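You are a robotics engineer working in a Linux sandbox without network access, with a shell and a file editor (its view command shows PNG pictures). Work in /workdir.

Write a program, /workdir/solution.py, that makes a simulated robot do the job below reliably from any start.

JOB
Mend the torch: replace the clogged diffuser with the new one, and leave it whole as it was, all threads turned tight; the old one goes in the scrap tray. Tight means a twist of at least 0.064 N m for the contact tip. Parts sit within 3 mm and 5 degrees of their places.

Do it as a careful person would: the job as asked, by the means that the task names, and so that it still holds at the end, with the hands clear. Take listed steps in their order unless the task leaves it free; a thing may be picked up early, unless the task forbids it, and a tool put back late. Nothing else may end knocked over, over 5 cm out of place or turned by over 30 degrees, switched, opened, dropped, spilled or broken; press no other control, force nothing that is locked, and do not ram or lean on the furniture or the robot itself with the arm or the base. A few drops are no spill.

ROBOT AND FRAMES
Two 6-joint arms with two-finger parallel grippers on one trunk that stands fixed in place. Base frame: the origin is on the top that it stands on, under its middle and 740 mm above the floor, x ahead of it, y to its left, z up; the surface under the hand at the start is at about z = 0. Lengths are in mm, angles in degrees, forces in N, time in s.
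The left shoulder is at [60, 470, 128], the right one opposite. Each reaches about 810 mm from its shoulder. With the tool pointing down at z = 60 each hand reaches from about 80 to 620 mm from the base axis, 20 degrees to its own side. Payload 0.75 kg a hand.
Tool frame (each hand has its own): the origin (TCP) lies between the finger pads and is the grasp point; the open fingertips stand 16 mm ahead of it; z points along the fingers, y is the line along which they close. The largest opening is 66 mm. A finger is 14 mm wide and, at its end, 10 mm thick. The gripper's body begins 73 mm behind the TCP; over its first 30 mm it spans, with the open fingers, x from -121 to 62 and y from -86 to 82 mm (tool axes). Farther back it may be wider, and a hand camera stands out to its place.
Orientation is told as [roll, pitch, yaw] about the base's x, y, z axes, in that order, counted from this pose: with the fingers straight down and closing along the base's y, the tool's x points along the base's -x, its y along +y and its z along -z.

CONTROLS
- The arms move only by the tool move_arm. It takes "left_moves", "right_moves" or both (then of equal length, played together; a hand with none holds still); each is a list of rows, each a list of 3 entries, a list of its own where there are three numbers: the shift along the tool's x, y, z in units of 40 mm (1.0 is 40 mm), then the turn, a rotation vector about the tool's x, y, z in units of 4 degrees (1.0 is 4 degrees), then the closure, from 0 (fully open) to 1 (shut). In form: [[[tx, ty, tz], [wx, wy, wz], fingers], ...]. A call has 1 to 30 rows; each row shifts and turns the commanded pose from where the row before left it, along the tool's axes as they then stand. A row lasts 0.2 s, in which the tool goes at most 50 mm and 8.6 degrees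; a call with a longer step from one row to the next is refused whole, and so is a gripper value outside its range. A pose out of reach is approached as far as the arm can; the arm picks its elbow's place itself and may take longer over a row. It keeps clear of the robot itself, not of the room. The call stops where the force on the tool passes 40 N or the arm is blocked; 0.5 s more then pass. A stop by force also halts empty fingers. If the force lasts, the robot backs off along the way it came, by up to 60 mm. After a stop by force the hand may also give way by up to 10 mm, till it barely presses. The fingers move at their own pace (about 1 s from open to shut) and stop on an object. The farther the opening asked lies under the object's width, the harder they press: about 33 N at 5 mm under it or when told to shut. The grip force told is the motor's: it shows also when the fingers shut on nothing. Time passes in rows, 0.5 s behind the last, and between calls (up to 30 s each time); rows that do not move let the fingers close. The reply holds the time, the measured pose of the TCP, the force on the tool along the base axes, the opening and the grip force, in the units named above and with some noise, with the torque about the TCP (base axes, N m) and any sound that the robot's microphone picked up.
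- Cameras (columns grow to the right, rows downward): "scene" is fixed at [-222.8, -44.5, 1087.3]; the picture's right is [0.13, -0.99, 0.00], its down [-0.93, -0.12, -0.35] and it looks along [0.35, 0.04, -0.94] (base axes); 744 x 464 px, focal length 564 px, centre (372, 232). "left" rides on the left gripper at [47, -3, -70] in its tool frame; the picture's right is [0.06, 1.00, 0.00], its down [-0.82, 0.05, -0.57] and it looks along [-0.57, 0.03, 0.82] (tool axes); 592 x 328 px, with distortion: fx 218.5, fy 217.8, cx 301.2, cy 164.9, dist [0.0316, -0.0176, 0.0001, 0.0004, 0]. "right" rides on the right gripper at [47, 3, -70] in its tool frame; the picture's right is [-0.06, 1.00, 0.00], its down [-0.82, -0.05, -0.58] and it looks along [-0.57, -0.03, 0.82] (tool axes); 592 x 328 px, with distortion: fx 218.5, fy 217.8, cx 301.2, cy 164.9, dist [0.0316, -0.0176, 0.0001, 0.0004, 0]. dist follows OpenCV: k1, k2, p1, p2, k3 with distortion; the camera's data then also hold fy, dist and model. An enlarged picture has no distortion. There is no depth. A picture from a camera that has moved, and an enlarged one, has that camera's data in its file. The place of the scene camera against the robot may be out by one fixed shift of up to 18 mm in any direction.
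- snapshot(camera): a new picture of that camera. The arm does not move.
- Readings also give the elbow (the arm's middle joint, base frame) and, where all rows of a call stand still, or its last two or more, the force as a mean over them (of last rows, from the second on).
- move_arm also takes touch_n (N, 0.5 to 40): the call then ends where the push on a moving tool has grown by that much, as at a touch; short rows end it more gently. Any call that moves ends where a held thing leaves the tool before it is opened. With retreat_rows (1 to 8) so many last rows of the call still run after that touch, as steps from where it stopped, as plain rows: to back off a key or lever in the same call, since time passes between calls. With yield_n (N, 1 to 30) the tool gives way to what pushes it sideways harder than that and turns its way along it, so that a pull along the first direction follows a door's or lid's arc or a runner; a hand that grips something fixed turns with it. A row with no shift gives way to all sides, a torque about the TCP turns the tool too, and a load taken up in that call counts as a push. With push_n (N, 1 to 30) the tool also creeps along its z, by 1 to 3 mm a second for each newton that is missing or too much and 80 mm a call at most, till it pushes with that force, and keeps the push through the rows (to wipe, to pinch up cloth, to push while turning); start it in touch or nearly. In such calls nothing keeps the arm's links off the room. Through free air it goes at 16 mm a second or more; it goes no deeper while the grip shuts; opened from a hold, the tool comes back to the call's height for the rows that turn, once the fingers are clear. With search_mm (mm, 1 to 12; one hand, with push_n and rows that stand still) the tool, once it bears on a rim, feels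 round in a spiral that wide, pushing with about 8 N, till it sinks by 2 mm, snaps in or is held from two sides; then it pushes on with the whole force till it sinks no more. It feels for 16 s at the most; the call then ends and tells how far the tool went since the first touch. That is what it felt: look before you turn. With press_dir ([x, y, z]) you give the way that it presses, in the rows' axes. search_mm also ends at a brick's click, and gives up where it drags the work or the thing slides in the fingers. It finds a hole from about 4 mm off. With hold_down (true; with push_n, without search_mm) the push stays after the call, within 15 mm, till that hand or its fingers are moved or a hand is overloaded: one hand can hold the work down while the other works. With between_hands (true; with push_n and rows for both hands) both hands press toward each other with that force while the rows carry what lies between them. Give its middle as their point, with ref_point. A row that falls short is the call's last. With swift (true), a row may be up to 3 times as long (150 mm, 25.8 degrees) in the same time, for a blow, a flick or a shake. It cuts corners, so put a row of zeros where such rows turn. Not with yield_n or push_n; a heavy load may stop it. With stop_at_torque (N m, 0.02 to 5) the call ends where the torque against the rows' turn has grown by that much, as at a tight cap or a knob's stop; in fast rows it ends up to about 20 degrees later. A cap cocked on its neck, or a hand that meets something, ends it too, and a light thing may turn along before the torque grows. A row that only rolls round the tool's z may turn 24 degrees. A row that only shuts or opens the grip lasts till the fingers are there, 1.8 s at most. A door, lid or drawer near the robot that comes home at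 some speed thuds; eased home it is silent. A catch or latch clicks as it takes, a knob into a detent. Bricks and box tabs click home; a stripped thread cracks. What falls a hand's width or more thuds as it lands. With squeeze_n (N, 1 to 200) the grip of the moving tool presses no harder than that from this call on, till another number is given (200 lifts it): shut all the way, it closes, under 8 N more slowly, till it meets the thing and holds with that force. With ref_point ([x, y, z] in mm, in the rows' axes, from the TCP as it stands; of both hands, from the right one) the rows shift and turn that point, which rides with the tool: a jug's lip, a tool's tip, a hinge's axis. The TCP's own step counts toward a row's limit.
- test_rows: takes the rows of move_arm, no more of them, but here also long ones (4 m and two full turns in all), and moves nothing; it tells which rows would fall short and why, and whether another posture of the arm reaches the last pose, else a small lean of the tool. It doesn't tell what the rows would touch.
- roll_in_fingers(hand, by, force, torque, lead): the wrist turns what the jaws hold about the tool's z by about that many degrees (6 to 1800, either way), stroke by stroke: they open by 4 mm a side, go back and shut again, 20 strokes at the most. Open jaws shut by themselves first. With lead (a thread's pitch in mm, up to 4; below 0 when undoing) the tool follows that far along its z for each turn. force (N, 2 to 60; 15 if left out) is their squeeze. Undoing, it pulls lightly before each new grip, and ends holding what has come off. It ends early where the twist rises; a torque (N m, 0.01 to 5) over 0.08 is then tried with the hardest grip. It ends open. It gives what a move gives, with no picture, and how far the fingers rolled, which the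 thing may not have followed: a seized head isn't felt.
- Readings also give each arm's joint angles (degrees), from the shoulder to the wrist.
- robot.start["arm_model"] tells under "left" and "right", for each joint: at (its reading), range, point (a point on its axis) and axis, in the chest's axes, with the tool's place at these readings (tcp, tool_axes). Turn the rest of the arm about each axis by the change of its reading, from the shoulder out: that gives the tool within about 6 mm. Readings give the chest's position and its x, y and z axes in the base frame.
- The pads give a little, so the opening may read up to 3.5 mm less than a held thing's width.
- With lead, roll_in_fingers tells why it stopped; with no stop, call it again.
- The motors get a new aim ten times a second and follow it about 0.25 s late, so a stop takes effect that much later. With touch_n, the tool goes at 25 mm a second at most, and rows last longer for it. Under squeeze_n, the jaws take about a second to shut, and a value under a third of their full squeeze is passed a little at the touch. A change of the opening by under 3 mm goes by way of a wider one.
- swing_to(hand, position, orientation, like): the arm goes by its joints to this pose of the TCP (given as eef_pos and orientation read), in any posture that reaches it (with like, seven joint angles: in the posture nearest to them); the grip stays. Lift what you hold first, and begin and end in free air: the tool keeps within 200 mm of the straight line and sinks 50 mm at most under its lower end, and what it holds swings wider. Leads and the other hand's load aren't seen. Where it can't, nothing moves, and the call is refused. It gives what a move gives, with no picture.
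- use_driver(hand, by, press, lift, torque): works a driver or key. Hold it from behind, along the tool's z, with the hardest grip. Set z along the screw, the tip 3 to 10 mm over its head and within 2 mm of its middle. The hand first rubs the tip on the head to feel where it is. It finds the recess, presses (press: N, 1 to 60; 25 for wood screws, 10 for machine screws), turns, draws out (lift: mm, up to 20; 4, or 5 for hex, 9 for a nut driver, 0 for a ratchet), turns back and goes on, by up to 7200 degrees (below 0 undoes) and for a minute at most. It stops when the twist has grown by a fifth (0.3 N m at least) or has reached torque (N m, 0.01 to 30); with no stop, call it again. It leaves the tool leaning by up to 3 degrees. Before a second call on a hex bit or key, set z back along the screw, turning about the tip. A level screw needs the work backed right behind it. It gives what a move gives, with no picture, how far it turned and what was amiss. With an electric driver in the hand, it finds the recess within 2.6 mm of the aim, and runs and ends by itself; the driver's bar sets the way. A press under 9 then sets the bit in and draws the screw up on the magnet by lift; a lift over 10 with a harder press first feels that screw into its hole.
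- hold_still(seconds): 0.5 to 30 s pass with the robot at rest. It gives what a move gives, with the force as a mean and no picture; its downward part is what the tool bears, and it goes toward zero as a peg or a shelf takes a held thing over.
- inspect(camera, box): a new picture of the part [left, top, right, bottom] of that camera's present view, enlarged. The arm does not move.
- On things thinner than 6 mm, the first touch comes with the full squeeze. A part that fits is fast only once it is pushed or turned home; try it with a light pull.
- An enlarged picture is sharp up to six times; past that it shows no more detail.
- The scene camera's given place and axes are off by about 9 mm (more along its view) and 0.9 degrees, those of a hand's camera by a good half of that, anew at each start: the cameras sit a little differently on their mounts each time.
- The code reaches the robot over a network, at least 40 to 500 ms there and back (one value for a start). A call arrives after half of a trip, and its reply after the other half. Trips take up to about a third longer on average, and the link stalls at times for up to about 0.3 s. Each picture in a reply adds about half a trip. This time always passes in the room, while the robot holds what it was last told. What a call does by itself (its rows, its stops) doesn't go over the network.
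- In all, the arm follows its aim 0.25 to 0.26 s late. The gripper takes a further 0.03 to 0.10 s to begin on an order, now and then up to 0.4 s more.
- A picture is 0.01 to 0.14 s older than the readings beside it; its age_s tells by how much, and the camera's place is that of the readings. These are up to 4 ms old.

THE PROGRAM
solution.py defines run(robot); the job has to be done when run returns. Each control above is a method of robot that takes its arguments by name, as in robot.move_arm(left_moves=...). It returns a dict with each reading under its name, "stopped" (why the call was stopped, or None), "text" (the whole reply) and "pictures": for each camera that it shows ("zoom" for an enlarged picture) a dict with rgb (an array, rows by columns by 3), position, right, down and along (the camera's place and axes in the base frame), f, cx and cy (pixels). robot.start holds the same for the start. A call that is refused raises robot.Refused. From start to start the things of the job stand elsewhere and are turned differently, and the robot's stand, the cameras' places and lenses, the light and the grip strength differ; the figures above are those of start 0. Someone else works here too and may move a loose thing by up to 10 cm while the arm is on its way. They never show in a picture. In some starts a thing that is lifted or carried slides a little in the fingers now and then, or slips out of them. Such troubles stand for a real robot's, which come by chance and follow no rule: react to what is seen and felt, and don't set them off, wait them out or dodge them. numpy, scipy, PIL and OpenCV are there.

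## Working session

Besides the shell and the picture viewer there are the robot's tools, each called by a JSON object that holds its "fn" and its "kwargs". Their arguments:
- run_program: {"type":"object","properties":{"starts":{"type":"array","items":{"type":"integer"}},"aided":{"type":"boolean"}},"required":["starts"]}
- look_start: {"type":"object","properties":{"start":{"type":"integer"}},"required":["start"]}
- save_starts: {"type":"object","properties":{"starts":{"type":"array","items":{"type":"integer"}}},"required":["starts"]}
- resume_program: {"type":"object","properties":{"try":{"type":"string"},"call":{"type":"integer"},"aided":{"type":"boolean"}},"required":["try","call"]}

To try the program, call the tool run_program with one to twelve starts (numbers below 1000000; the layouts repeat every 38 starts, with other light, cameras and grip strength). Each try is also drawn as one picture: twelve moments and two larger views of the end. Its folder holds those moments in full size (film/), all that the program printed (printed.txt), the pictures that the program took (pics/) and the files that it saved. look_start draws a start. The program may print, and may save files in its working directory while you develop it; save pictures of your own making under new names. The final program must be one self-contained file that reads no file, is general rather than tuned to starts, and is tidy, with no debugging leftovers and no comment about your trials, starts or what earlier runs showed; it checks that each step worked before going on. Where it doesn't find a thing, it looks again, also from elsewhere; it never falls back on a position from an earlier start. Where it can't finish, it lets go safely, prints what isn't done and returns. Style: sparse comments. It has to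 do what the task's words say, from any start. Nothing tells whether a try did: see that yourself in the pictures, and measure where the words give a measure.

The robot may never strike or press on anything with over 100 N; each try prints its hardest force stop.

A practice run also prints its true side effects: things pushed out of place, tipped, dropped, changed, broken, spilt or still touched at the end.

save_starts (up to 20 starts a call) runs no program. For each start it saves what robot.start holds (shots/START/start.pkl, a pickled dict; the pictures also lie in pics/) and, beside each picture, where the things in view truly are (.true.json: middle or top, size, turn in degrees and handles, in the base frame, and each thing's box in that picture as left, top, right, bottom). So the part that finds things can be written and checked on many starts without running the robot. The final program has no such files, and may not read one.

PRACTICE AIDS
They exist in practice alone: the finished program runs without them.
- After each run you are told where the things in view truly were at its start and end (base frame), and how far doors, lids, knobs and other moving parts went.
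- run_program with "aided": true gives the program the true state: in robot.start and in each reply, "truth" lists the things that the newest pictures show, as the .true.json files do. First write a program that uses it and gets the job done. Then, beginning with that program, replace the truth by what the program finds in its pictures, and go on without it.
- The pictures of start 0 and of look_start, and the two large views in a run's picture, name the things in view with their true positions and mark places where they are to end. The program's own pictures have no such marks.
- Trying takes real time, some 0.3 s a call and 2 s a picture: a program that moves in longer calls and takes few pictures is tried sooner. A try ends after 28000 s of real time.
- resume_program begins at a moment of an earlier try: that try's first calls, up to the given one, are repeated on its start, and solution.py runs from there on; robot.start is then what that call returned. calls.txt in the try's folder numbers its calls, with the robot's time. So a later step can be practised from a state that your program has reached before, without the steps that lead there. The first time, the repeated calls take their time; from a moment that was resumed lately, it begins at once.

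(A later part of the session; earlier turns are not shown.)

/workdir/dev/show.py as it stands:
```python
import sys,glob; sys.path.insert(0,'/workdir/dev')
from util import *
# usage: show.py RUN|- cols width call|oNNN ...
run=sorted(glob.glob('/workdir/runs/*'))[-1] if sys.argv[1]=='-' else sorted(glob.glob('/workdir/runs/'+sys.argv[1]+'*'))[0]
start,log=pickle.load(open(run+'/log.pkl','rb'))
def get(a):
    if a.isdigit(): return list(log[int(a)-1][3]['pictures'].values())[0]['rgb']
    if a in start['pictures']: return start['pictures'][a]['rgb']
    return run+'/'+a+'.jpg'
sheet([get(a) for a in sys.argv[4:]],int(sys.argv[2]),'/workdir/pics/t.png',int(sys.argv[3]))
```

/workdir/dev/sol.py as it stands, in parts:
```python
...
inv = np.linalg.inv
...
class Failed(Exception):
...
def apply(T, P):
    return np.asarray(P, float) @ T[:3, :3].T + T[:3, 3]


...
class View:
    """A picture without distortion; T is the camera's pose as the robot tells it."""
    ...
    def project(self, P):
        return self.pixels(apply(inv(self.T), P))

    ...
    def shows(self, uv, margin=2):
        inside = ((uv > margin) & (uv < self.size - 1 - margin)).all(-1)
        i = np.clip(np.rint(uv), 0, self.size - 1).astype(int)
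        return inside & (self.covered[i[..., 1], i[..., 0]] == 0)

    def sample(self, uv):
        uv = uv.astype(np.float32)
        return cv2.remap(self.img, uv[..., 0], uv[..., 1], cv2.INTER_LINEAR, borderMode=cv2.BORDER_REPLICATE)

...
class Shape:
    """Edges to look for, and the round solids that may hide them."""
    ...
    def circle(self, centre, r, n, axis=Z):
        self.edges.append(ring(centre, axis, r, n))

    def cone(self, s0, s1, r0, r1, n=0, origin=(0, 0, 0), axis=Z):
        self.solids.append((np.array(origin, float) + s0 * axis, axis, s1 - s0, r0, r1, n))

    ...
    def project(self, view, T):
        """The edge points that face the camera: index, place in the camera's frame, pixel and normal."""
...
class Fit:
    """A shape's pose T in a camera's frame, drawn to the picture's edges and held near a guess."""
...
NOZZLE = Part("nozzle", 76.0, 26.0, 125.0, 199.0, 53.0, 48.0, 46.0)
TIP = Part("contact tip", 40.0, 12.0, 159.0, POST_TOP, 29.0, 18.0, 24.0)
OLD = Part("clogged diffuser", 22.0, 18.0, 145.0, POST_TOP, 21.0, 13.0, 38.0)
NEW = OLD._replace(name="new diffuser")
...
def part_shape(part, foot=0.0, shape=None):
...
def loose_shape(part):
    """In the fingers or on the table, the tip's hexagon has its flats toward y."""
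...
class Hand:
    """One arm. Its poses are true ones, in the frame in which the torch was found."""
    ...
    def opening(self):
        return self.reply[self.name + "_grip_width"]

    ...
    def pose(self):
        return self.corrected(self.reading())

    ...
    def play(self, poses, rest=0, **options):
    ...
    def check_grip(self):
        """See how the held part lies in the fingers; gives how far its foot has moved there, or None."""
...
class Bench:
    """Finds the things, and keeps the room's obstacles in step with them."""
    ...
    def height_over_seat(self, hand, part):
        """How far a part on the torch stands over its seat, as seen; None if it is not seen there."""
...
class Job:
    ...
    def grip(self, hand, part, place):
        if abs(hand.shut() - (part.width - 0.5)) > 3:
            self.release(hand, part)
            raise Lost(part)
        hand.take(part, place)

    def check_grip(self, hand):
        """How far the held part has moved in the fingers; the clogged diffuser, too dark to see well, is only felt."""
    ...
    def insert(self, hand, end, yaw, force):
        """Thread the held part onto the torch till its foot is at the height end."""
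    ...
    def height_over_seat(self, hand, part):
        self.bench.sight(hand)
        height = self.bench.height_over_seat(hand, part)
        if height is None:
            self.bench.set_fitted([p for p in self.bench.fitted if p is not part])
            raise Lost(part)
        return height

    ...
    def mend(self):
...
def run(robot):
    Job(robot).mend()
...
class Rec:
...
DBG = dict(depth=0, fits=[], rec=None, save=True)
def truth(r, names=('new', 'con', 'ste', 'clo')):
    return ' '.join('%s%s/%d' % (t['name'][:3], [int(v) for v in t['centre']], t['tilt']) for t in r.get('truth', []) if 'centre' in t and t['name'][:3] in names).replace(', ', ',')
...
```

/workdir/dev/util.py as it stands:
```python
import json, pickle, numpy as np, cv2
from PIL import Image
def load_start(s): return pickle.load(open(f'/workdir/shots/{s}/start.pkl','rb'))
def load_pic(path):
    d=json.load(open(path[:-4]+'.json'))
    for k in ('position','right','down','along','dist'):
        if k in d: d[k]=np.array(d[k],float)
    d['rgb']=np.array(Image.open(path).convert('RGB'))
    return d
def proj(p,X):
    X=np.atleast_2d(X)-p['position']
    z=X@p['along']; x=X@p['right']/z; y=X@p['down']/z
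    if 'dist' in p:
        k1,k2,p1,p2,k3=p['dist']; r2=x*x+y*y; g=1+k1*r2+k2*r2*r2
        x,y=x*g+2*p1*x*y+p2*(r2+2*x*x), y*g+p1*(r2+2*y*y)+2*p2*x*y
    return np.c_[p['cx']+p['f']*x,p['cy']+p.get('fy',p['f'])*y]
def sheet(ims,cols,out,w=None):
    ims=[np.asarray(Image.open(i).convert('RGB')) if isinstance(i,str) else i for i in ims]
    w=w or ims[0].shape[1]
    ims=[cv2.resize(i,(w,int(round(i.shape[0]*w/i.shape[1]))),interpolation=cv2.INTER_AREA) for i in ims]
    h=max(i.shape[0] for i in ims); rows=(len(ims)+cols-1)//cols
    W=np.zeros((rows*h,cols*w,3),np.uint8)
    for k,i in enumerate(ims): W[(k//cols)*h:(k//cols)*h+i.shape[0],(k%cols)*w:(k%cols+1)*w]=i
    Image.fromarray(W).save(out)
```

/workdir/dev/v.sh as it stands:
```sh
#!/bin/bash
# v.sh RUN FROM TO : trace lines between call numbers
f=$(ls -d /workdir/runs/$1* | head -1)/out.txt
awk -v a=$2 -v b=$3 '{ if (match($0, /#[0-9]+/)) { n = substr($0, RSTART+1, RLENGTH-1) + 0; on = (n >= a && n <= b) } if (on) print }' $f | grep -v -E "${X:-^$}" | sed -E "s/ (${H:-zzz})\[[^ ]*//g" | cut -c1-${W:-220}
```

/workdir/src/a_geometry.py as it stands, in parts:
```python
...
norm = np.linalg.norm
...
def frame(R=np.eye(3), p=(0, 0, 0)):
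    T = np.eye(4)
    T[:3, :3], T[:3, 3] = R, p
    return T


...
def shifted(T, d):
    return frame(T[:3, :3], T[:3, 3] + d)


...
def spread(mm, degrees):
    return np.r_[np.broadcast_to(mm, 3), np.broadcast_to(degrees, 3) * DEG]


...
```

```bash
cd /workdir; H='new|con|clo' dev/v.sh 027_start26 40 64 | cut -c1-190; H='new|con|clo' dev/v.sh 027_start26 530 564| cut -c1-190; python3 dev/show.py 027_start26 3 420 $(ls runs/027_start26/ | grep -E '^o5(3|4)[0-9]' | sed 's/.jpg//' | tail -6)
```

```text
  #45 sight = True | r [ 50.5  10.2 177.2] yaw 51 tilt [-0.2 -0.5] sup -2.1 tz 0.01 w 46.1 m0.73/244 ste[55,10,163]/0
  #47 grip = None | r [ 51.   11.8 178.9] yaw 51 tilt [-0.2  0.3] sup -0.8 tz -0.01 w 25.3 foot [ 50.4  11.5 125. ] 
  #48 ['heard: pop']
  #49 check_grip = 2.06 |  m0.94/103 ste[55,10,271]/2 grip [ 0.1 -0.2 53.9] [0.5 0.3]
    #49 grasp = (([-100. -200.    0.]@0,[-100. -200.   53.]@61/12),30.19) |  
    #49 grasp = (([-120. -200.    0.]@0,[-120. -200.   53.]@-106/12),31.53) |  
  #49 free_spot = ([-120. -200.    0.],4.51) |  
  #49 > set_down(r,[-120. -200.    0.],4.51) t=97
    #49 route = ([ 66.5 -67.4 289. ]@63/3,[ -66.5 -137.8  307.4]@114/23,[ -76.9 -173.7  278.7]@-101,[-120.5 -301.6  156.2]@-101,[-120.1 -200.5   98.9]@-101) |  
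    #56 check_grip = 1.23 |  m0.84/102 ste[-114,-202,81]/1 grip [ 0.2 -0.  54.3] [0.2 0. ]
    #531 tighten = True | r [ 50.8  11.5 188.2] yaw 45 tilt [-0.2 -0.1] sup 1.5 tz 0.35 w 11.5 
    #534 sight = True | r [ 51.    9.8 246.8] yaw 44 tilt [-0.5 -0.1] sup -3.8 tz 0.03 w 23.7 m0.85/292 ste[-117,-195,38]/0
    #535 height_over_seat = -1.31 |  m0.98/46 ste[-117,-195,38]/0
#535 > slip_on(r,nozzle,18.00) t=711
  #535 grasp = (([-119.8 -198.8    0. ]@0,[-119.8 -198.8   53. ]@-106/12),30.27) |  
  #535 > pick(r,nozzle,[-119.8 -198.8    0. ]@0,[-119.8 -198.8   53. ]@-106/12) t=711
    #536 route = ([  74.8 -149.   271.1]@100/12,[ -68.3 -165.5  263.7]@-106/12,[-125.  -216.4  139.1]@-106/12) |  
    #541 spot = None | r [-124.4 -213.6  143.5] yaw -106 tilt [ 2.9 12.1] sup 2.0 tz -0.07 w 45.7 m0.60/105 ste[-117,-195,38]/0
  #541 pick raised Lost('the nozzle was lost')
#541 slip_on raised Lost('the nozzle was lost')
#541 > search(r,nozzle,[-119.8 -198.8    0. ]) t=731
  #541 note(nozzle,None) = None |  
  #543 route = ([ -81.7 -256.3  230. ]@124) |  
  #546 > find(r,nozzle,[-119.8 -198.8    0. ]) t=746
    #547 strays = ([-111.8  434.    38. ],[-130.3 -180.1   38. ],[208.  -81.7  38. ],[-75.1 -72.3  38. ],[ 67.2 -60.3  38. ],[-210.     4.2   38. ]) |  
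    #548 spot = [-122.2 -195.8    0. ]@0 | r [ -85.2 -256.2  233.9] yaw 124 tilt [1.5 1. ] sup 0.1 tz -0.01 w 65.6 m0.91/123 ste[-117,-195,38]/0
    #549 spot = None | r [ -85.2 -256.2  233.9] yaw 124 tilt [1.5 1. ] sup 0.1 tz -0.01 w 65.6 m0.51/80 ste[-117,-195,38]/0
    #550 spot = None | r [ -85.2 -256.2  233.9] yaw 124 tilt [1.5 1. ] sup 0.1 tz -0.01 w 65.6 m0.59/74 ste[-117,-195,38]/0
    #551 spot = None | r [ -85.2 -256.2  233.9] yaw 124 tilt [1.5 1. ] sup 0.1 tz -0.01 w 65.6 m0.56/124 ste[-117,-195,38]/0
    #552 spot = None | r [ -85.2 -256.2  233.9] yaw 124 tilt [1.5 1. ] sup 0.1 tz -0.01 w 65.6 m0.32/94 ste[-117,-195,38]/0
    #553 spot = None | r [ -85.2 -256.2  233.9] yaw 124 tilt [1.5 1. ] sup 0.1 tz -0.01 w 65.6 m0.39/66 ste[-117,-195,38]/0
    #553 route = ([ -72.2 -205.9  210. ]@169,[ -72.2 -205.9  170. ]@169) |  
    #557 spot = [-122.4 -195.7    0. ]@0 | r [ -73.4 -201.7  174.7] yaw 168 tilt [-0.4  0.7] sup 2.7 tz 0.00 w 65.6 m0.92/123 ste[-117,-195,38]/0
    #557 note(nozzle,[-122.4 -195.7    0. ]@0) = None |  
#557 > slip_on(r,nozzle,18.00) t=756
  #557 grasp = (([-122.4 -195.7    0. ]@0,[-122.4 -195.7   53. ]@-96/12),35.00) |  
  #557 > pick(r,nozzle,[-122.4 -195.7    0. ]@0,[-122.4 -195.7   53. ]@-96/12) t=756
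    #558 route = ([ -73.6 -202.   214.2]@168,[-124.4 -213.9  229.1]@-96/12,[-124.4 -213.9  139.1]@-96/12) |  
    #562 spot = None | r [-126.2 -212.4  147.2] yaw -96 tilt [ 0.3 12.7] sup 2.0 tz 0.01 w 45.4 m0.60/105 ste[-117,-195,38]/0
  #562 pick raised Lost('the nozzle was lost')
#562 slip_on raised Lost('the nozzle was lost')
#562 > search(r,nozzle,[-122.4 -195.7    0. ]) t=767
  #562 note(nozzle,None) = None |  
  #564 route = ([ -84.2 -253.1  230. ]@124) |  
```

```bash
cd /workdir && python3 dev/show.py 027_start26 3 420 o541 o548 o562 && cp pics/t.png pics/t1.png && python3 dev/show.py 027_start22 3 420 o540 o545 o550 && cp pics/t.png pics/t2.png && python3 dev/show.py 027_start25 3 420 o212 o270 o312 && python3 -c "
import cv2,numpy as np
cv2.imwrite('pics/t.png',np.vstack([cv2.imread('pics/'+n) for n in ('t1.png','t2.png','t.png')]))"; H='con|clo|ste' dev/v.sh 027_start25 205 480 | cut -c1-200 | head -60
```

```text
    #205 grip = None | r [   3.8 -137.9   19.8] yaw 49 tilt [ 0. -0.] sup 7.1 tz 0.02 w 17.0 foot [   4.3 -137.3    0. ] 
    #205 note(new diffuser,None) = None |  
    #207 check_grip = 2.46 |  m0.81/58 new[8,-146,48]/2 grip [-1.7 -0.1 19.9] [ 0.4 -0.6]
  #208 check_grip = 0.89 |  m0.84/58 new[7,-146,48]/2 grip [-1.8  0.  20.1] [ 0.4 -1. ]
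  #208 heading_at_torch = (1.39,30.20) |  
  #208 > insert(r,145.00,1.39,5.00) t=303
    #208 route = ([   4.5 -143.1  207. ]@49,[143.5  -8.7 216.8]@80) |  
    #211 sight = True | r [140.4  -8.9 223.7] yaw 80 tilt [-0.7 -0.5] sup -3.1 tz -0.02 w 17.0 foot [140.4  -7.3 203.6] m0.96/233 new[141,-11,216]/1
    #212 check_grip = 11.26 |  m0.77/64 new[141,-11,216]/1 grip [-3.8  0.  25.7] [-1.7  0.5]
    #217 sight = True | r [143.5 -12.8 197. ] yaw 80 tilt [-0.2  1.5] sup -2.5 tz -0.03 w 17.0 foot [144.1  -8.3 171.4] m0.94/184 new[145,-15,189]/2
    #228 lower = 14.51 | r [143.1 -13.7 185.5] yaw 79 tilt [-0.5  1.6] sup -1.5 tz -0.01 w 17.0 foot [143.6  -9.2 159.9] 
    #230 sight = True | r [144.1 -11.8 210. ] yaw 80 tilt [-0.3  1.6] sup -2.1 tz -0.02 w 17.0 foot [144.6  -7.3 184.4] m0.96/208 new[145,-14,203]/2
    #231 check_grip = 2.37 |  m0.69/68 new[145,-14,203]/2 grip [-4.  -0.1 26.6] [-2.2  0. ]
    #237 sight = True | r [143.2 -12.1 199.1] yaw 80 tilt [0.1 2.3] sup 0.4 tz 0.01 w 17.0 foot [144.   -7.1 172.7] m0.96/190 new[144,-14,192]/2
    #245 lower = 13.43 | r [142.3 -14.5 184.9] yaw 80 tilt [0.3 2.1] sup 2.4 tz 0.02 w 17.0 foot [143.2  -9.6 158.5] 
    #247 sight = True | r [143.1 -12.4 206.9] yaw 80 tilt [0.2 1.3] sup -2.4 tz 0.02 w 17.0 foot [144.   -7.9 180.5] m0.94/192 new[144,-14,200]/2
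    #248 check_grip = 1.96 |  m0.72/67 new[144,-14,200]/2 grip [-4.   0.  26.7] [-3.   0.2]
    #253 sight = True | r [143.6 -12.4 200.3] yaw 80 tilt [0.3 3.5] sup 0.3 tz -0.04 w 17.0 foot [144.4  -6.8 173.9] m0.96/197 new[145,-14,193]/4
    #267 lower = 13.15 | r [143.3 -12.1 184.6] yaw 80 tilt [0.3 2.9] sup 2.3 tz -0.01 w 17.0 foot [144.1  -6.8 158.2] 
    #269 sight = True | r [143.8 -14.3 206.4] yaw 79 tilt [0.1 2.3] sup -2.3 tz 0.00 w 17.0 foot [144.6  -9.3 179.9] m0.96/194 new[145,-16,199]/3
    #270 check_grip = 4.63 |  m0.68/65 new[145,-16,199]/3 grip [-5.1 -0.2 29.6] [-3.8  0.2]
    #273 sight = True | r [142.7 -13.  201.5] yaw 80 tilt [0.5 3.7] sup 0.4 tz 0.01 w 17.0 foot [144.1  -6.1 172.3] m0.96/197 new[144,-15,194]/4
    #285 lower = 10.20 | r [141.4 -14.6 184.4] yaw 80 tilt [0.4 3.7] sup 3.9 tz -0.01 w 17.0 foot [142.7  -7.7 155.2] 
    #287 sight = True | r [141.6 -16.1 206. ] yaw 80 tilt [0.2 2.6] sup -1.7 tz 0.01 w 17.0 foot [142.8  -9.8 176.7] m0.95/185 new[143,-18,199]/3
    #288 check_grip = 1.17 |  m0.68/72 new[143,-18,199]/3 grip [-5.3 -0.  30.1] [-4.   0.1]
    #293 sight = True | r [142.6 -13.9 200.9] yaw 80 tilt [0.6 3.9] sup 0.7 tz 0.01 w 17.0 foot [143.9  -6.6 171.2] m0.96/195 new[144,-16,194]/4
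    #309 lower = 9.76 | r [143.3 -12.8 184.5] yaw 79 tilt [0.7 4. ] sup 4.1 tz 0.02 w 17.0 foot [144.6  -5.5 154.8] 
    #311 sight = True | r [142.5 -17.1 206.5] yaw 80 tilt [0.5 2.8] sup -3.8 tz -0.01 w 17.0 foot [143.8 -10.4 176.6] m0.94/186 new[143,-19,199]/3
    #312 check_grip = None |  m0.75/72 new[143,-19,199]/3 grip [-5.3 -0.  30.1] [-4.   0.1]
    #314 check_grip = None |  m0.64/73 new[143,-19,200]/3 grip [-5.3 -0.  30.1] [-4.   0.1]
  #315 insert raised Failed('the new diffuser is not seen in the fingers')
#315 slip_on raised Failed('the new diffuser is not seen in the fingers')
#316 > slip_on(r,new diffuser,5.00) t=402
  #317 check_grip = 77.39 |  m0.76/74 new[142,-21,280]/4 grip [-16.2   0.2  25. ] [26.2 -0.1]
  #317 heading_at_torch = (0.34,30.20) |  
  #317 > insert(r,145.00,0.34,5.00) t=402
    #317 route = ([141.4  -8.3 226.3]@20/27) |  
    #319 sight = False | r [140.6  -6.6 224. ] yaw 20 tilt [-23.8  -8.9] sup 2.2 tz 0.04 w 17.0 foot [143.8  -5.4 194.4] m0.49/75 new[138,-9,219]/26
    #320 sight = False | r [140.6  -6.6 224. ] yaw 20 tilt [-23.8  -8.9] sup 2.2 tz 0.04 w 17.0 foot [143.8  -5.4 194.4] m0.62/56 new[138,-9,219]/26
  #320 insert raised Failed('the right hand lost sight of the torch')
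#320 slip_on raised Failed('the right hand lost sight of the torch')
#321 > slip_on(r,new diffuser,5.00) t=409
  #322 check_grip = 0.49 |  m0.72/74 new[138,-9,219]/26 grip [-16.3   0.2  25.1] [26.2 -0.2]
  #322 heading_at_torch = (0.34,30.20) |  
  #322 > insert(r,145.00,0.34,5.00) t=409
    #322 route = ([141.3  -8.3 226.5]@20/27) |  
    #324 sight = False | r [140.2  -7.8 224.7] yaw 19 tilt [-24.4  -9.1] sup -1.9 tz -0.05 w 17.0 foot [143.2  -6.8 195. ] m0.39/51 new[138,-11,221]/27
    #325 sight = False | r [140.2  -7.8 224.7] yaw 19 tilt [-24.4  -9.1] sup -1.9 tz -0.05 w 17.0 foot [143.2  -6.8 195. ] m0.46/41 new[138,-11,221]/27
  #325 insert raised Failed('the right hand lost sight of the torch')
#325 slip_on raised Failed('the right hand lost sight of the torch')
#326 > slip_on(r,new diffuser,5.00) t=412
  #327 check_grip = 3.05 |  m0.70/74 new[138,-11,221]/27 grip [-17.5   0.3  27.3] [26.2  0. ]
  #327 heading_at_torch = (0.34,30.20) |  
  #327 > insert(r,145.00,0.34,5.00) t=412
    #327 route = ([141.3  -8.4 229. ]@20/27) |  
    #329 sight = False | r [141.1  -9.  233. ] yaw 20 tilt [-24.9  -8.6] sup -0.7 tz 0.02 w 17.0 foot [143.8  -7.6 200.7] m0.50/48 new[139,-11,228]/27
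    #330 sight = False | r [141.1  -9.  233. ] yaw 20 tilt [-24.9  -8.6] sup -0.7 tz 0.02 w 17.0 foot [143.8  -7.6 200.7] m0.53/47 new[139,-11,228]/27
  #330 insert raised Failed('the right hand lost sight of the torch')
#330 slip_on raised Failed('the right hand lost sight of the torch')
#331 > slip_on(r,new diffuser,5.00) t=415
```

View /workdir/pics/t.png

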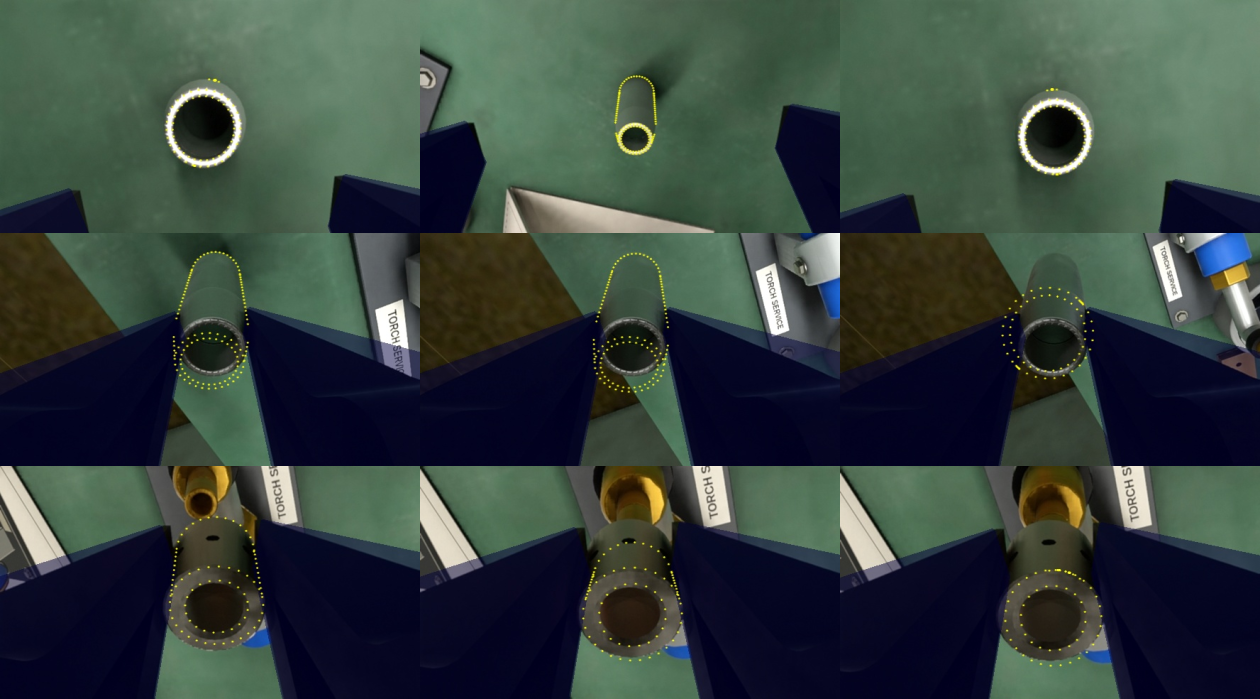

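```bash
cd /workdir && cp dev/sol.py dev/sol027.py && mkdir -p data && cat > dev/t5.py <<'EOF'
import sys, glob, io, contextlib, pickle, copy
sys.path.insert(0, '/workdir/dev')
import sol027 as sol
from sol027 import *
DBG['save'] = False
KEY = {NEW: 'new', OLD: 'clo', NOZZLE: 'ste', TIP: 'con'}
S = dict(view=None)
def pack(v): return dict(img=v.img.astype(np.uint8), covered=v.covered.copy(), f=v.f, c=v.c, size=v.size, T=v.T)
_look = Hand.look
def look(self, *a, **k): S['view'] = _look(self, *a, **k); return S['view']
Hand.look = look
_take = Hand.take
def take(self, part, place): _take(self, part, place); self.anchor = self.grip.copy(); self.hold = len(DBG['rec'].log)
Hand.take = take
def tr(part):
    t = DBG['rec'].truth.get(KEY[part]); return t and (np.array(t['centre']), t['tilt'])
def common(h, part): return dict(run=RUN, n=len(DBG['rec'].log), view=pack(S['view']), part=KEY[part], mount=h.mount, pose=h.pose(), truth=tr(part), lensf=h.lens.f, torch=S['job'].bench.torch, ttorch=S['tt'])
_cg = Hand.check_grip
def cg(self):
    before = self.grip.copy(); r = _cg(self)
    out.append(dict(common(self, self.held), kind='grip', anchor=self.anchor, before=before, after=self.grip.copy(), hold=self.hold, opening=self.opening())); return r
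Hand.check_grip = cg
_sp = Hand.spot
def sp(self, part, places, slack):
    r = _sp(self, part, places, slack); out.append(dict(common(self, part), kind='spot', places=places, slack=slack, result=r)); return r
Hand.spot = sp
_hs = Bench.height_over_seat
def hs(self, hand, part):
    r = _hs(self, hand, part); out.append(dict(common(hand, part), kind='seat', result=r)); return r
Bench.height_over_seat = hs
class Dummy:
    start = None
    class Refused(Exception): pass
for d in sys.argv[1:]:
    RUN = d.split('/')[-1]; sol.REPLAY = (RUN, 10000); out = []
    if RUN < '027':
        def jc(self, hand):
            if hand.check_grip() is None and hand.play([], 2) and hand.check_grip() is None: raise Failed('x')
            return 0
        Job.check_grip = jc
    with contextlib.redirect_stdout(io.StringIO()):
        rec = Rec(Dummy); S['job'] = Job(rec)
        S['tt'] = next(np.array(t['centre']) for e in rec.old for t in e[3].get('truth', []) if t['name'][:3] == 'ste')
        try: S['job'].mend()
        except BaseException as e: pass
    pickle.dump(out, open('/workdir/data/%s.pkl' % RUN, 'wb')); print(RUN, len(rec.log), len(rec.old), len(out))
EOF
(python3 dev/t5.py runs/026_* > /tmp/a.txt 2>&1 &) ; python3 dev/t5.py runs/027_* > /tmp/b.txt 2>&1; sleep 15; cat /tmp/a.txt /tmp/b.txt | tr '\n' ';'; du -sh data runs; df -h /workdir | tail -1
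```

```text
026_start11 446 446 26;026_start12 419 419 26;026_start13 454 454 26;026_start14 608 608 26;026_start16 413 413 26;026_start17 407 407 26;026_start2 188 455 6;026_start3 210 456 11;026_start4 400 400 26;026_start6 202 449 7;026_start7 449 449 27;026_start9 192 324 7;027_start18 579 579 33;027_start19 431 431 23;027_start20 440 440 25;027_start21 442 442 23;027_start22 598 598 28;027_start23 544 544 23;027_start24 416 416 23;027_start25 623 623 51;027_start26 685 685 63;027_start27 480 480 23;027_start29 438 438 23;027_start9 461 461 23;446M	data
2.5G	runs
/dev/vda        252G  4.5G   77G   6% /
```

```bash
cd /workdir && cat > dev/ds.py <<'EOF'
import sys, glob, pickle
sys.path.insert(0, '/workdir/dev')
import sol
from sol import *
from util import sheet
DBG['save'] = False
PART = {'new': NEW, 'clo': OLD, 'ste': NOZZLE, 'con': TIP}
def items(kind, part=None, runs='*'):
    for f in sorted(glob.glob('/workdir/data/%s.pkl' % runs)):
        for e in pickle.load(open(f, 'rb')):
            if e['kind'] == kind and part in (None, e['part']): yield e
def view_of(e):
    v = View.__new__(View); v.__dict__.update(e['view']); v.img = v.img.astype(np.float32); v.maps = {}; v.covered = v.covered.copy(); return v
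class FakeHand(Hand):
    def __init__(s, e):
        s.e = e; s.mount = e['mount']; s.lens = type('L', (), dict(f=e['lensf'])); s.name = 'left'; s.held = PART[e['part']] if e['kind'] == 'grip' else None
    def look(s, *a, **k): return view_of(s.e)
    def pose(s): return s.e['pose']
    def opening(s): return s.e.get('opening', 30)
def crop(v, shape, T, size=420, dots=True, gain=1.5):
    uv = shape.project(v, T)[2]; c = (uv.min(0) + uv.max(0)) / 2; h = (uv.max(0) - uv.min(0)).max() / 2 * 1.25 + 4; k = size / (2 * h)
    im = cv2.warpAffine(v.img, np.array([[k, 0, size / 2 - k * c[0]], [0, k, size / 2 - k * c[1]]]), (size, size), flags=cv2.INTER_CUBIC)
    im = np.ascontiguousarray((255 * np.clip(im * gain / 255, 0, 1) ** 0.7).astype(np.uint8))
    if dots:
        for u in (uv - c) * k + size / 2: cv2.circle(im, (int(u[0] * 16), int(u[1] * 16)), 20, (255, 255, 0), -1, cv2.LINE_AA, 4)
    return im
def true_grip(e):
    """the part's middle in the tool frame, from the truth"""
    p = e['truth'][0] - e['ttorch'] * [1, 1, 0] + e['torch'][:3, 3]
    return apply(inv(e['pose']), p)
for n in 'sight spot check_grip calibrate lower'.split(): setattr(Hand, n, getattr(Hand, n).__wrapped__)
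Bench.height_over_seat = Bench.height_over_seat.__wrapped__
EOF
cat > dev/t6.py <<'EOF'
from ds import *
ims = []
for part, runs in (('new', ('027_start25', '027_start19', '027_start29')), ('ste', ('027_start22', '027_start19', '027_start29'))):
    for r in runs:
        es = list(items('grip', part, r)); e = es[2] if part == 'new' else es[-1] if r != '027_start22' else es[2]
        ims.append(crop(view_of(e), loose_shape(PART[part]), inv(e['mount']) @ e['anchor']))
        print(r, e['n'], e['anchor'][:3, 3], e['after'][:3, 3], true_grip(e) + PART[part].length / 2 * Z)
sheet(ims, 3, '/workdir/pics/t.png', 420)
EOF
python3 dev/t6.py
```

```text
027_start25 212 [-0.8  0.  19.8] [-3.8  0.  25.7] [-0.8  0.3 18.7]
027_start19 213 [ 5.3  0.  20.5] [ 5.8  0.1 23.2] [ 4.6 -0.2 21.3]
027_start29 236 [ 0.4 -0.  19.2] [ 0.4  0.  19.5] [ 1.1 -0.4 17.9]
027_start22 540 [ 0.9 -0.  51.4] [ 0.9 -0.  51.4] [-0.7 -1.8 73.9]
027_start19 381 [-0.5 -0.  51.8] [-0.8 -0.2 51.1] [-0.2  0.2 50.4]
027_start29 389 [ 0.1  0.  52.1] [-0.1  0.1 52. ] [ 0.6 -0.6 51.6]
```

View /workdir/pics/t.png

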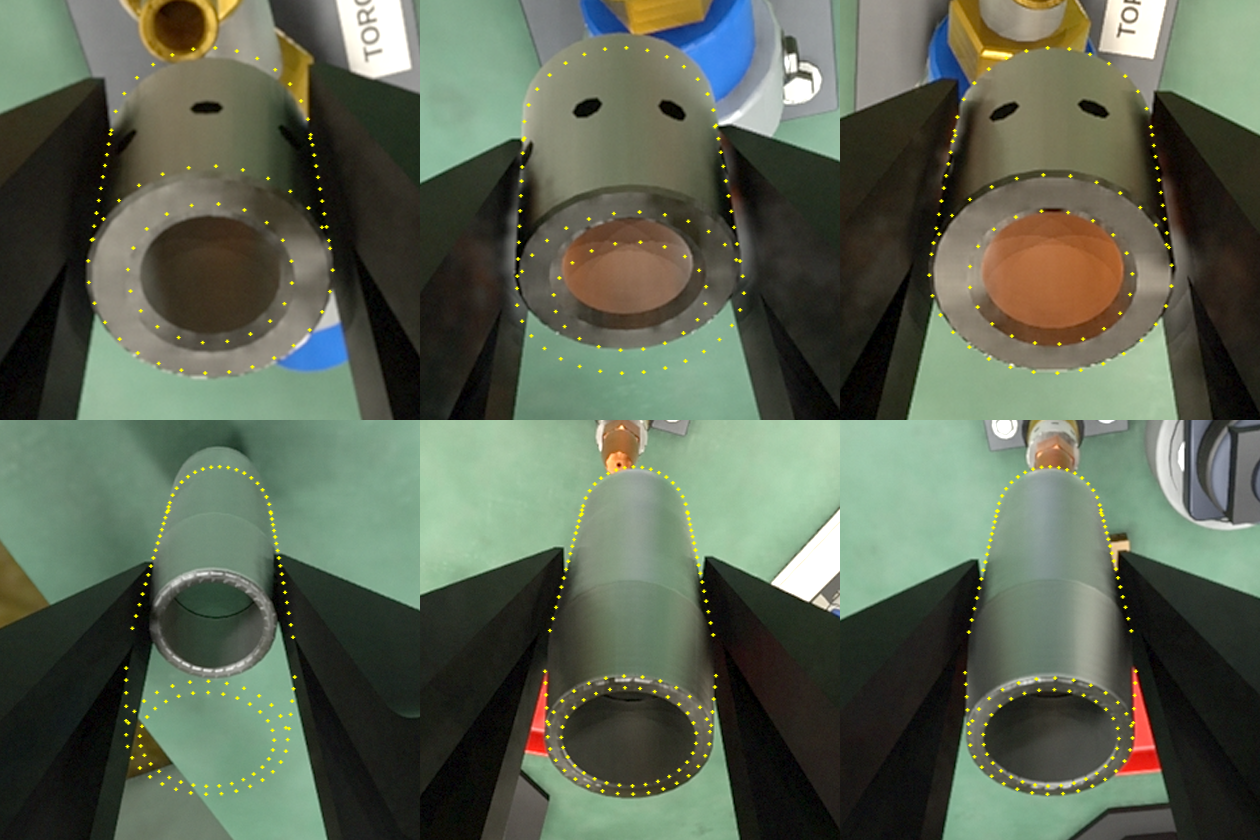

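```bash
cd /workdir && cat > dev/t7.py <<'EOF'
from ds import *
def shape_of(circles, cones):
    s = Shape()
    for c in cones: s.cone(*c)
    for z, r in circles: s.circle(z * Z, r, 30)
    return s
def profile(v, T, z, r, shape):
    """mean edge strength against radial offset (mm) for a ring"""
    s = Shape(); s.solids = [(o, a, l, r0 - .6, r1 - .6, 0) for o, a, l, r0, r1, n in shape.solids]; out = []
    for dr in np.arange(-1.2, 1.21, 0.1):
        s.edges = []; s.circle(z * Z, r + dr, 60); i, Pc, uv, n = s.project(v, T); ok = v.shows(uv)
        a, b = np.sqrt(v.sample((uv + 0.7 * n)[ok][None]) + 4)[0], np.sqrt(v.sample((uv - 0.7 * n)[ok][None]) + 4)[0]
        out.append(np.minimum(norm(a - b, axis=1), 1.5).mean())
    return out
np.set_printoptions(precision=2)
for part, shape, rings in (('new', shape_of([(22, 8.5), (21.5, 9), (22, 6), (21, 5), (0.5, 9)], [(0.5, 21.5, 9, 9, 10), (21.5, 22, 9, 8.5)]), [(22, 8.5), (22, 6), (21, 5)]),
                           ('ste', part_shape(NOZZLE), [(76, 10.2), (76, 8.5)])):
    P, E = [], []
    for e in items('grip', part):
        if norm((e['pose'][:3, 3] - e['torch'][:3, 3])[:2]) > 20 or e['pose'][2, 2] > -0.99: continue
        v = view_of(e); zoom = v.f / e['lensf']; g = true_grip(e) + PART[part].length / 2 * Z
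        G = frame(e['anchor'][:3, :3], g * [1, 0, 1])
        f = max((Fit(v, shape, inv(e['mount']) @ shifted(G, [dx, 0, dz]), spread([1, .5, 1.5], [.7, 1.5, 1]), (2 * zoom, zoom, 3, 2, 1.4)) for dx in (-1, 0, 1) for dz in (-2, 0, 2)), key=lambda f: f.match)
        P.append([profile(v, f.T, z, r, shape) for z, r in rings]); E.append(np.r_[(e['mount'] @ f.T)[:3, 3] - g, f.match])
    print(part, len(E), 'err', np.mean(E, 0), np.std(E, 0))
    for ring_, p in zip(rings, np.mean(P, 0)): print(ring_, (100 * p).astype(int))
EOF
python3 dev/t7.py
```

```text
Traceback (most recent call last):
  File "/workdir/dev/t7.py", line 24, in <module>
    P.append([profile(v, f.T, z, r, shape) for z, r in rings]); E.append(np.r_[(e['mount'] @ f.T)[:3, 3] - g, f.match])
              ~~~~~~~^^^^^^^^^^^^^^^^^^^^^
  File "/workdir/dev/t7.py", line 12, in profile
    a, b = np.sqrt(v.sample((uv + 0.7 * n)[ok][None]) + 4)[0], np.sqrt(v.sample((uv - 0.7 * n)[ok][None]) + 4)[0]
                   ~~~~~~~~^^^^^^^^^^^^^^^^^^^^^^^^^^
  File "/workdir/dev/sol.py", line 195, in sample
    return cv2.remap(self.img, uv[..., 0], uv[..., 1], cv2.INTER_LINEAR, borderMode=cv2.BORDER_REPLICATE)
           ~~~~~~~~~^^^^^^^^^^^^^^^^^^^^^^^^^^^^^^^^^^^^^^^^^^^^^^^^^^^^^^^^^^^^^^^^^^^^^^^^^^^^^^^^^^^^^
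cv2.error: OpenCV(4.12.0) /io/opencv/modules/imgproc/src/imgwarp.cpp:1703: error: (-215:Assertion failed) !_map1.empty() in function 'remap'
```

```bash
cd /workdir && sed -i 's/s.solids = \[(o, a, l, r0 - .6, r1 - .6, 0) for o, a, l, r0, r1, n in shape.solids\]; //' dev/t7.py && python3 dev/t7.py
```

```text
new 23 err [-0.53  0.08  0.5   0.88] [0.67 0.37 0.51 0.05]
(22, 8.5) [ 11  11  11  12  12  14  16  17  21  32  57  90 116 111  91  63  45  42  50  45  26  17  14  13  13]
(22, 6) [42 42 40 39 38 38 42 49 49 47 46 57 81 99 91 39 20 17 15 15 14 13 12 12 12]
(21, 5) [ 16  16  16  16  17  17  17  18  19  20  27  52  98 125 118  77  40  33  39  40  34  30  26  25  24]
ste 43 err [-0.36  0.02  0.31  0.96] [0.71 0.51 0.55 0.02]
(76, 10.2) [ 54  49  41  36  35  39  49  62  72  84  92 100 108 114 121 122 109  86  71  63  57  50  42  34  29]
(76, 8.5) [ 36  43  49  55  60  63  62  60  70  84 104 115 109  90  74  63  57  54  49  41  36  35  39  49  62]
```

```bash
cd /workdir && H='con|clo|ste' dev/v.sh 027_start20 205 270 | cut -c1-200 | head -44; H='con|clo|new' dev/v.sh 027_start26 640 690 | grep -v "spot = None" | cut -c1-170 | tail -22
```

```text
    #206 spot = [184.2   3.9   0. ]@0 | l [190.2   5.   55.1] yaw 25 tilt [-11.   -5.4] sup 0.9 tz 0.08 w 37.8 m0.95/85 new[183,1,11]/0
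    #218 spot = [184.2   4.3   0. ]@0 | l [183.    4.8  16.3] yaw 25 tilt [-11.3  -4.9] sup -1.8 tz 0.04 w 37.8 m0.91/85 new[183,1,11]/0
    #222 grip = None | l [184.9   4.1  20.5] yaw 25 tilt [-10.5  -5.2] sup -0.8 tz 0.07 w 16.3 foot [184.4   3.8   0. ] 
    #222 note(new diffuser,None) = None |  
    #224 check_grip = 2.19 |  m0.93/55 new[187,2,54]/0 grip [-3.6  0.  20.8] [12.5 -0.1]
  #225 check_grip = 0.25 |  m0.87/55 new[187,2,54]/0 grip [-3.7  0.1 21. ] [12.5 -0.1]
  #225 heading_at_torch = (-2.53,30.20) |  
  #225 > insert(l,145.00,-2.53,5.00) t=390
    #225 route = ([105.5 -38.3 218. ]@-145/13) |  
    #227 ['left hand out of reach, approached as far as the arm can: row 2 (row 2: joint 5 at its end (1 is at the should']
  #227 insert raised Failed("a pose is out of the left arm's reach")
#227 slip_on raised Failed("a pose is out of the left arm's reach")
#228 > slip_on(l,new diffuser,5.00) t=401
  #229 check_grip = 1.60 |  m0.75/65 new[136,-27,162]/3 grip [-4.3  0.2 21.8] [12.4 -0.4]
  #229 heading_at_torch = (-2.53,30.20) |  
  #229 > insert(l,145.00,-2.53,5.00) t=401
    #229 route = ([126.5 -68.6 222.6]@-105/11,[105.8 -38.1 218.9]@-145/13) |  
    #231 ['left hand out of reach, approached as far as the arm can: row 12 (row 12: joint 5 at its end (1 is at the shou']
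  #231 insert raised Failed("a pose is out of the left arm's reach")
#231 slip_on raised Failed("a pose is out of the left arm's reach")
#232 > slip_on(l,new diffuser,5.00) t=410
  #233 check_grip = 0.45 |  m0.80/55 new[108,-41,219]/4 grip [-4.3  0.1 22. ] [12.3 -0.3]
  #233 heading_at_torch = (-2.53,30.20) |  
  #233 > insert(l,145.00,-2.53,5.00) t=410
    #233 route = ([105.8 -38.1 219.1]@-145/12) |  
    #235 sight = True | l [105.7 -36.2 221.1] yaw -145 tilt [10.2  6.7] sup 1.5 tz -0.06 w 16.3 foot [106.2 -36.2 198.8] m0.92/277 new[105,-38,212]/1
    #236 check_grip = 1.06 |  m0.91/55 new[105,-38,212]/1 grip [-3.9  0.1 21.2] [12.4 -0.3]
    #241 sight = True | l [105.6 -39.7 196.2] yaw -145 tilt [9.9 6.9] sup 1.7 tz 0.05 w 16.3 foot [106.2 -39.4 174.6] m0.97/236 new[105,-41,187]/0
    #263 lower = -2.17 | l [105.2 -38.3 164.8] yaw -145 tilt [10.   7.9] sup 2.3 tz -0.03 w 16.3 foot [105.9 -37.7 143.2] 
  #265 ['left hand out of reach, approached as far as the arm can: row 5 (row 5: joint 5 at its end (1 is at the should']
  #266 sight = True | l [101.3 -42.2 197.7] yaw -144 tilt [9.4 8.7] sup 0.6 tz -0.01 w 38.6 m0.96/313 new[105,-40,156]/0
  #267 height_over_seat = -0.12 |  m0.96/85 new[105,-40,156]/0
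#267 > screw_in_tip(r) t=449
  #269 check_grip = 1.07 |  m0.92/75 new[105,-40,156]/0 grip [-0.3 -0.2 29. ] [0.4 0.4]
  #269 heading_at_torch = (0.42,35.37) |  
  #269 > insert(r,163.00,2.51,4.00) t=452
    #269 route = ([ 99.6 164.1 255.5]@-121/3,[-62.6 207.2 220. ]@-115) |  
    #662 note(nozzle,None) = None |  
    #664 check_grip = 3.73 |  m0.93/97 ste[-118,-203,81]/1 grip [-12.3   0.2  52.7] [13.3 -0.4]
  #665 check_grip = 0.22 |  m0.94/97 ste[-118,-203,81]/1 grip [-12.3   0.3  52.7] [13.3 -0.5]
  #665 heading_at_torch = (0.19,8.20) |  
  #665 > insert(r,125.00,0.19,18.00) t=927
    #665 route = ([-122.3 -205.   186.5]@-96/11,[ 50.8  11.6 290. ]@171/10,[ 50.8  11.6 283.1]@11/13) |  
    #667 ["right hand out of reach, approached as far as the arm can: row 16 (row 16: the arm would meet the robot's body"]
  #667 insert raised Failed("a pose is out of the right arm's reach")
#667 slip_on raised Failed("a pose is out of the right arm's reach")
Stopped because a pose is out of the right arm's reach. Not done: nozzle on, hands clear.
#667 > let_go() t=934
    #669 grasp = (([-100. -200.    0.]@0,[-100. -200.   53.]@61/12),30.19) |  
    #669 grasp = (([-140. -180.    0.]@0,[-140. -180.   53.]@-95/12),21.46) |  
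  #669 free_spot = ([-140. -180.    0.],4.79) |  
  #669 > set_down(r,[-140. -180.    0.],4.79) t=938
    #669 route = ([-104.5 -220.9  191.3]@-85/13,[-139.8 -180.3   99.1]@-85/13) |  
    #672 check_grip = 0.73 |  m0.92/97 ste[-137,-175,88]/2 grip [-12.5   0.1  52.5] [13.5 -0.4]
    #680 lower = -0.26 | r [-139.8 -179.6   53.7] yaw -85 tilt [-1.3 13.4] sup 3.8 tz 0.02 w 25.0 foot [-140.  -179.4   -0.3] 
    #680 note(nozzle,[-140.1 -179.3    0. ]@0) = None |  
    #683 spot = [-140.3 -179.1    0. ]@0 | r [-136.4 -200.4  111.5] yaw -85 tilt [-0.9 12.1] sup -3.9 tz -0.01 w 46.3 m0.74/72 ste[-136,-176,38]/0
    #683 note(nozzle,[-140.3 -179.1    0. ]@0) = None |  
max elbow [489.3, 497.8] final {'new': ([55.0, 10.0, 156.0], 0), 'ste': ([-136.0, -176.0, 38.0], 0), 'con': ([55.0, 10.0, 179.0], 0), 'clo': ([177.0, 175.0, 15.0], 0)}
```

```bash
cd /workdir && cat > dev/t8.py <<'EOF'
import pickle, sys, glob, re
sys.path.insert(0,'/workdir/dev')
from sol import *
def show(run, idx):
    s,log=pickle.load(open('/workdir/runs/%s/log.pkl'%run,'rb'))
    for i in idx:
        r=log[i-1][3]; h='left' if 'left_moves' in log[i-1][1] else 'right'
        if h+'_eef_pos' in r: print(run[4:],i,len(log[i-1][1][h+'_moves']),r[h+'_eef_pos'],r[h+'_orientation'],r[h+'_joint angles'],[l[58:] for l in r['text'].split('\n') if 'out of reach' in l])
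show('027_start20',(224,226,227,228,230,231,234,265)); show('027_start26',(666,667)); show('027_start27',(67,431)); show('027_start9',(61,)); show('027_start18',(302,)); show('026_start3',(401,))
EOF
python3 dev/t8.py; python3 -c "
import pickle
s=pickle.load(open('/workdir/shots/0/start.pkl','rb')); print([j['range'] for j in s['arm_model']['left']['joints']] if 'joints' in s['arm_model']['left'] else s['arm_model']['left'])"
```

```text
start20 226 30 [142.7, -24.3, 171.8] [-2.6, 15.5, -74.6] [79.0, 49.2, 0.0, 24.2, 4.4, 121.8, 6.5] []
start20 227 23 [139.4, -25.5, 176.3] [-3.0, 15.3, -81.8] [79.9, 51.5, 0.0, 19.0, 3.0, 124.9, -0.2] ['row 2 (row 2: joint 5 at its end (1 is at the shoulder); short by 4.0 mm and 2.0 degrees)']
start20 228 1 [139.4, -25.4, 174.9] [-3.0, 15.4, -81.9] [79.9, 51.5, 0.0, 19.3, 3.0, 124.8, -0.2] []
start20 230 11 [127.6, -67.3, 215.0] [-2.5, -9.0, -102.5] [80.7, 36.3, 0.0, 38.8, 5.7, 97.5, -21.0] []
start20 231 15 [109.9, -36.7, 231.9] [-0.4, 6.7, -136.3] [86.3, 47.7, 0.0, 13.6, -5.9, 123.2, -53.1] ['row 12 (row 12: joint 5 at its end (1 is at the shoulder); short by 2.0 mm and 3.0 degrees)']
start20 234 2 [106.7, -34.8, 225.2] [-0.7, 11.0, -143.2] [88.1, 48.0, 0.0, 14.9, -10.4, 123.6, -60.4] []
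start20 265 6 [102.6, -40.9, 200.9] [-2.7, 11.6, -142.8] [88.3, 50.6, 0.0, 15.0, -9.4, 123.1, -58.9] ['row 5 (row 5: joint 5 at its end (1 is at the shoulder); short by 4.0 mm and 0.0 degrees)']
start26 666 6 [-138.2, -189.2, 187.8] [-0.2, 16.6, -93.8] [132.0, -10.1, 0.0, 110.6, -12.7, 68.1, -130.7] []
start26 667 30 [-47.1, -82.1, 248.0] [-8.4, 5.2, -143.3] [106.4, 1.9, 0.0, 84.4, -2.0, 84.0, -110.7] [" row 16 (row 16: the arm would meet the robot's body; short by 13.0 mm and 4.0 degrees)"]
start27 67 17 [141.8, -18.1, 280.1] [1.7, 1.7, -140.3] [81.5, 41.5, 0.0, 14.7, -2.8, 123.2, -60.4] ['row 17 (row 17: joint 5 at its end (1 is at the shoulder); short by 4.0 mm and 0.0 degrees)']
start27 431 17 [142.6, -13.9, 283.4] [2.6, -0.2, -81.0] [81.4, 40.8, 0.0, 15.4, -3.1, 123.7, -1.4] ['row 16 (row 16: joint 5 at its end (1 is at the shoulder); short by 4.0 mm and 0.0 degrees)']
start9 61 23 [142.6, -6.8, 280.5] [-3.5, -0.6, -136.6] [79.2, 41.8, 0.0, 14.2, 2.9, 126.6, -55.8] ['row 22 (row 22: joint 5 at its end (1 is at the shoulder); short by 3.0 mm and 1.0 degrees)']
start18 302 15 [52.9, -48.1, 269.4] [-3.5, -3.8, -62.9] [90.2, 42.4, 0.0, 15.7, 1.6, 117.0, 28.0] ['row 14 (row 14: the arm is stretched; short by 5.0 mm and 0.0 degrees)']
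start3 401 15 [145.1, -23.0, 278.8] [2.0, -1.9, -79.0] [81.1, 41.8, 0.0, 14.5, -2.5, 121.9, 0.7] ['row 15 (row 15: the arm is stretched; short by 4.0 mm and 0.0 degrees)']
{'at': [0.11, -17.76, 0.0, 85.68, -0.09, 112.77, 0.08], 'range': [[-175.0, 175.0], [-104.0, 70.0], [0.0, 0.0], [2.0, 178.0], [-175.0, 175.0], [-105.0, 126.0], [-175.0, 175.0]], 'point': [[60.0, 470.0, -48.0], [60.0, 470.0, 0.0], [60.0, 470.0, 0.0], [25.2, 470.1, 303.9], [210.5, 469.7, 379.1], [303.2, 469.5, 416.7], [301.9, 469.7, 312.0]], 'axis': [[0.0, 0.0, -1.0], [0.0019, 1.0, 0.0], [0.0, 0.0, 0.0], [0.0019, 1.0, 0.0], [-0.9266, 0.0018, -0.376], [0.0013, 1.0, 0.0014], [0.0119, -0.0014, 0.9999]], 'slides': [False, False, False, False, False, False, False], 'tcp': [300.9, 469.8, 217.0], 'tool_axes': [[-0.9999, -0.0009, 0.0111], [-0.0008, 1.0, 0.0015], [-0.0111, 0.0014, -0.9999]]}
```

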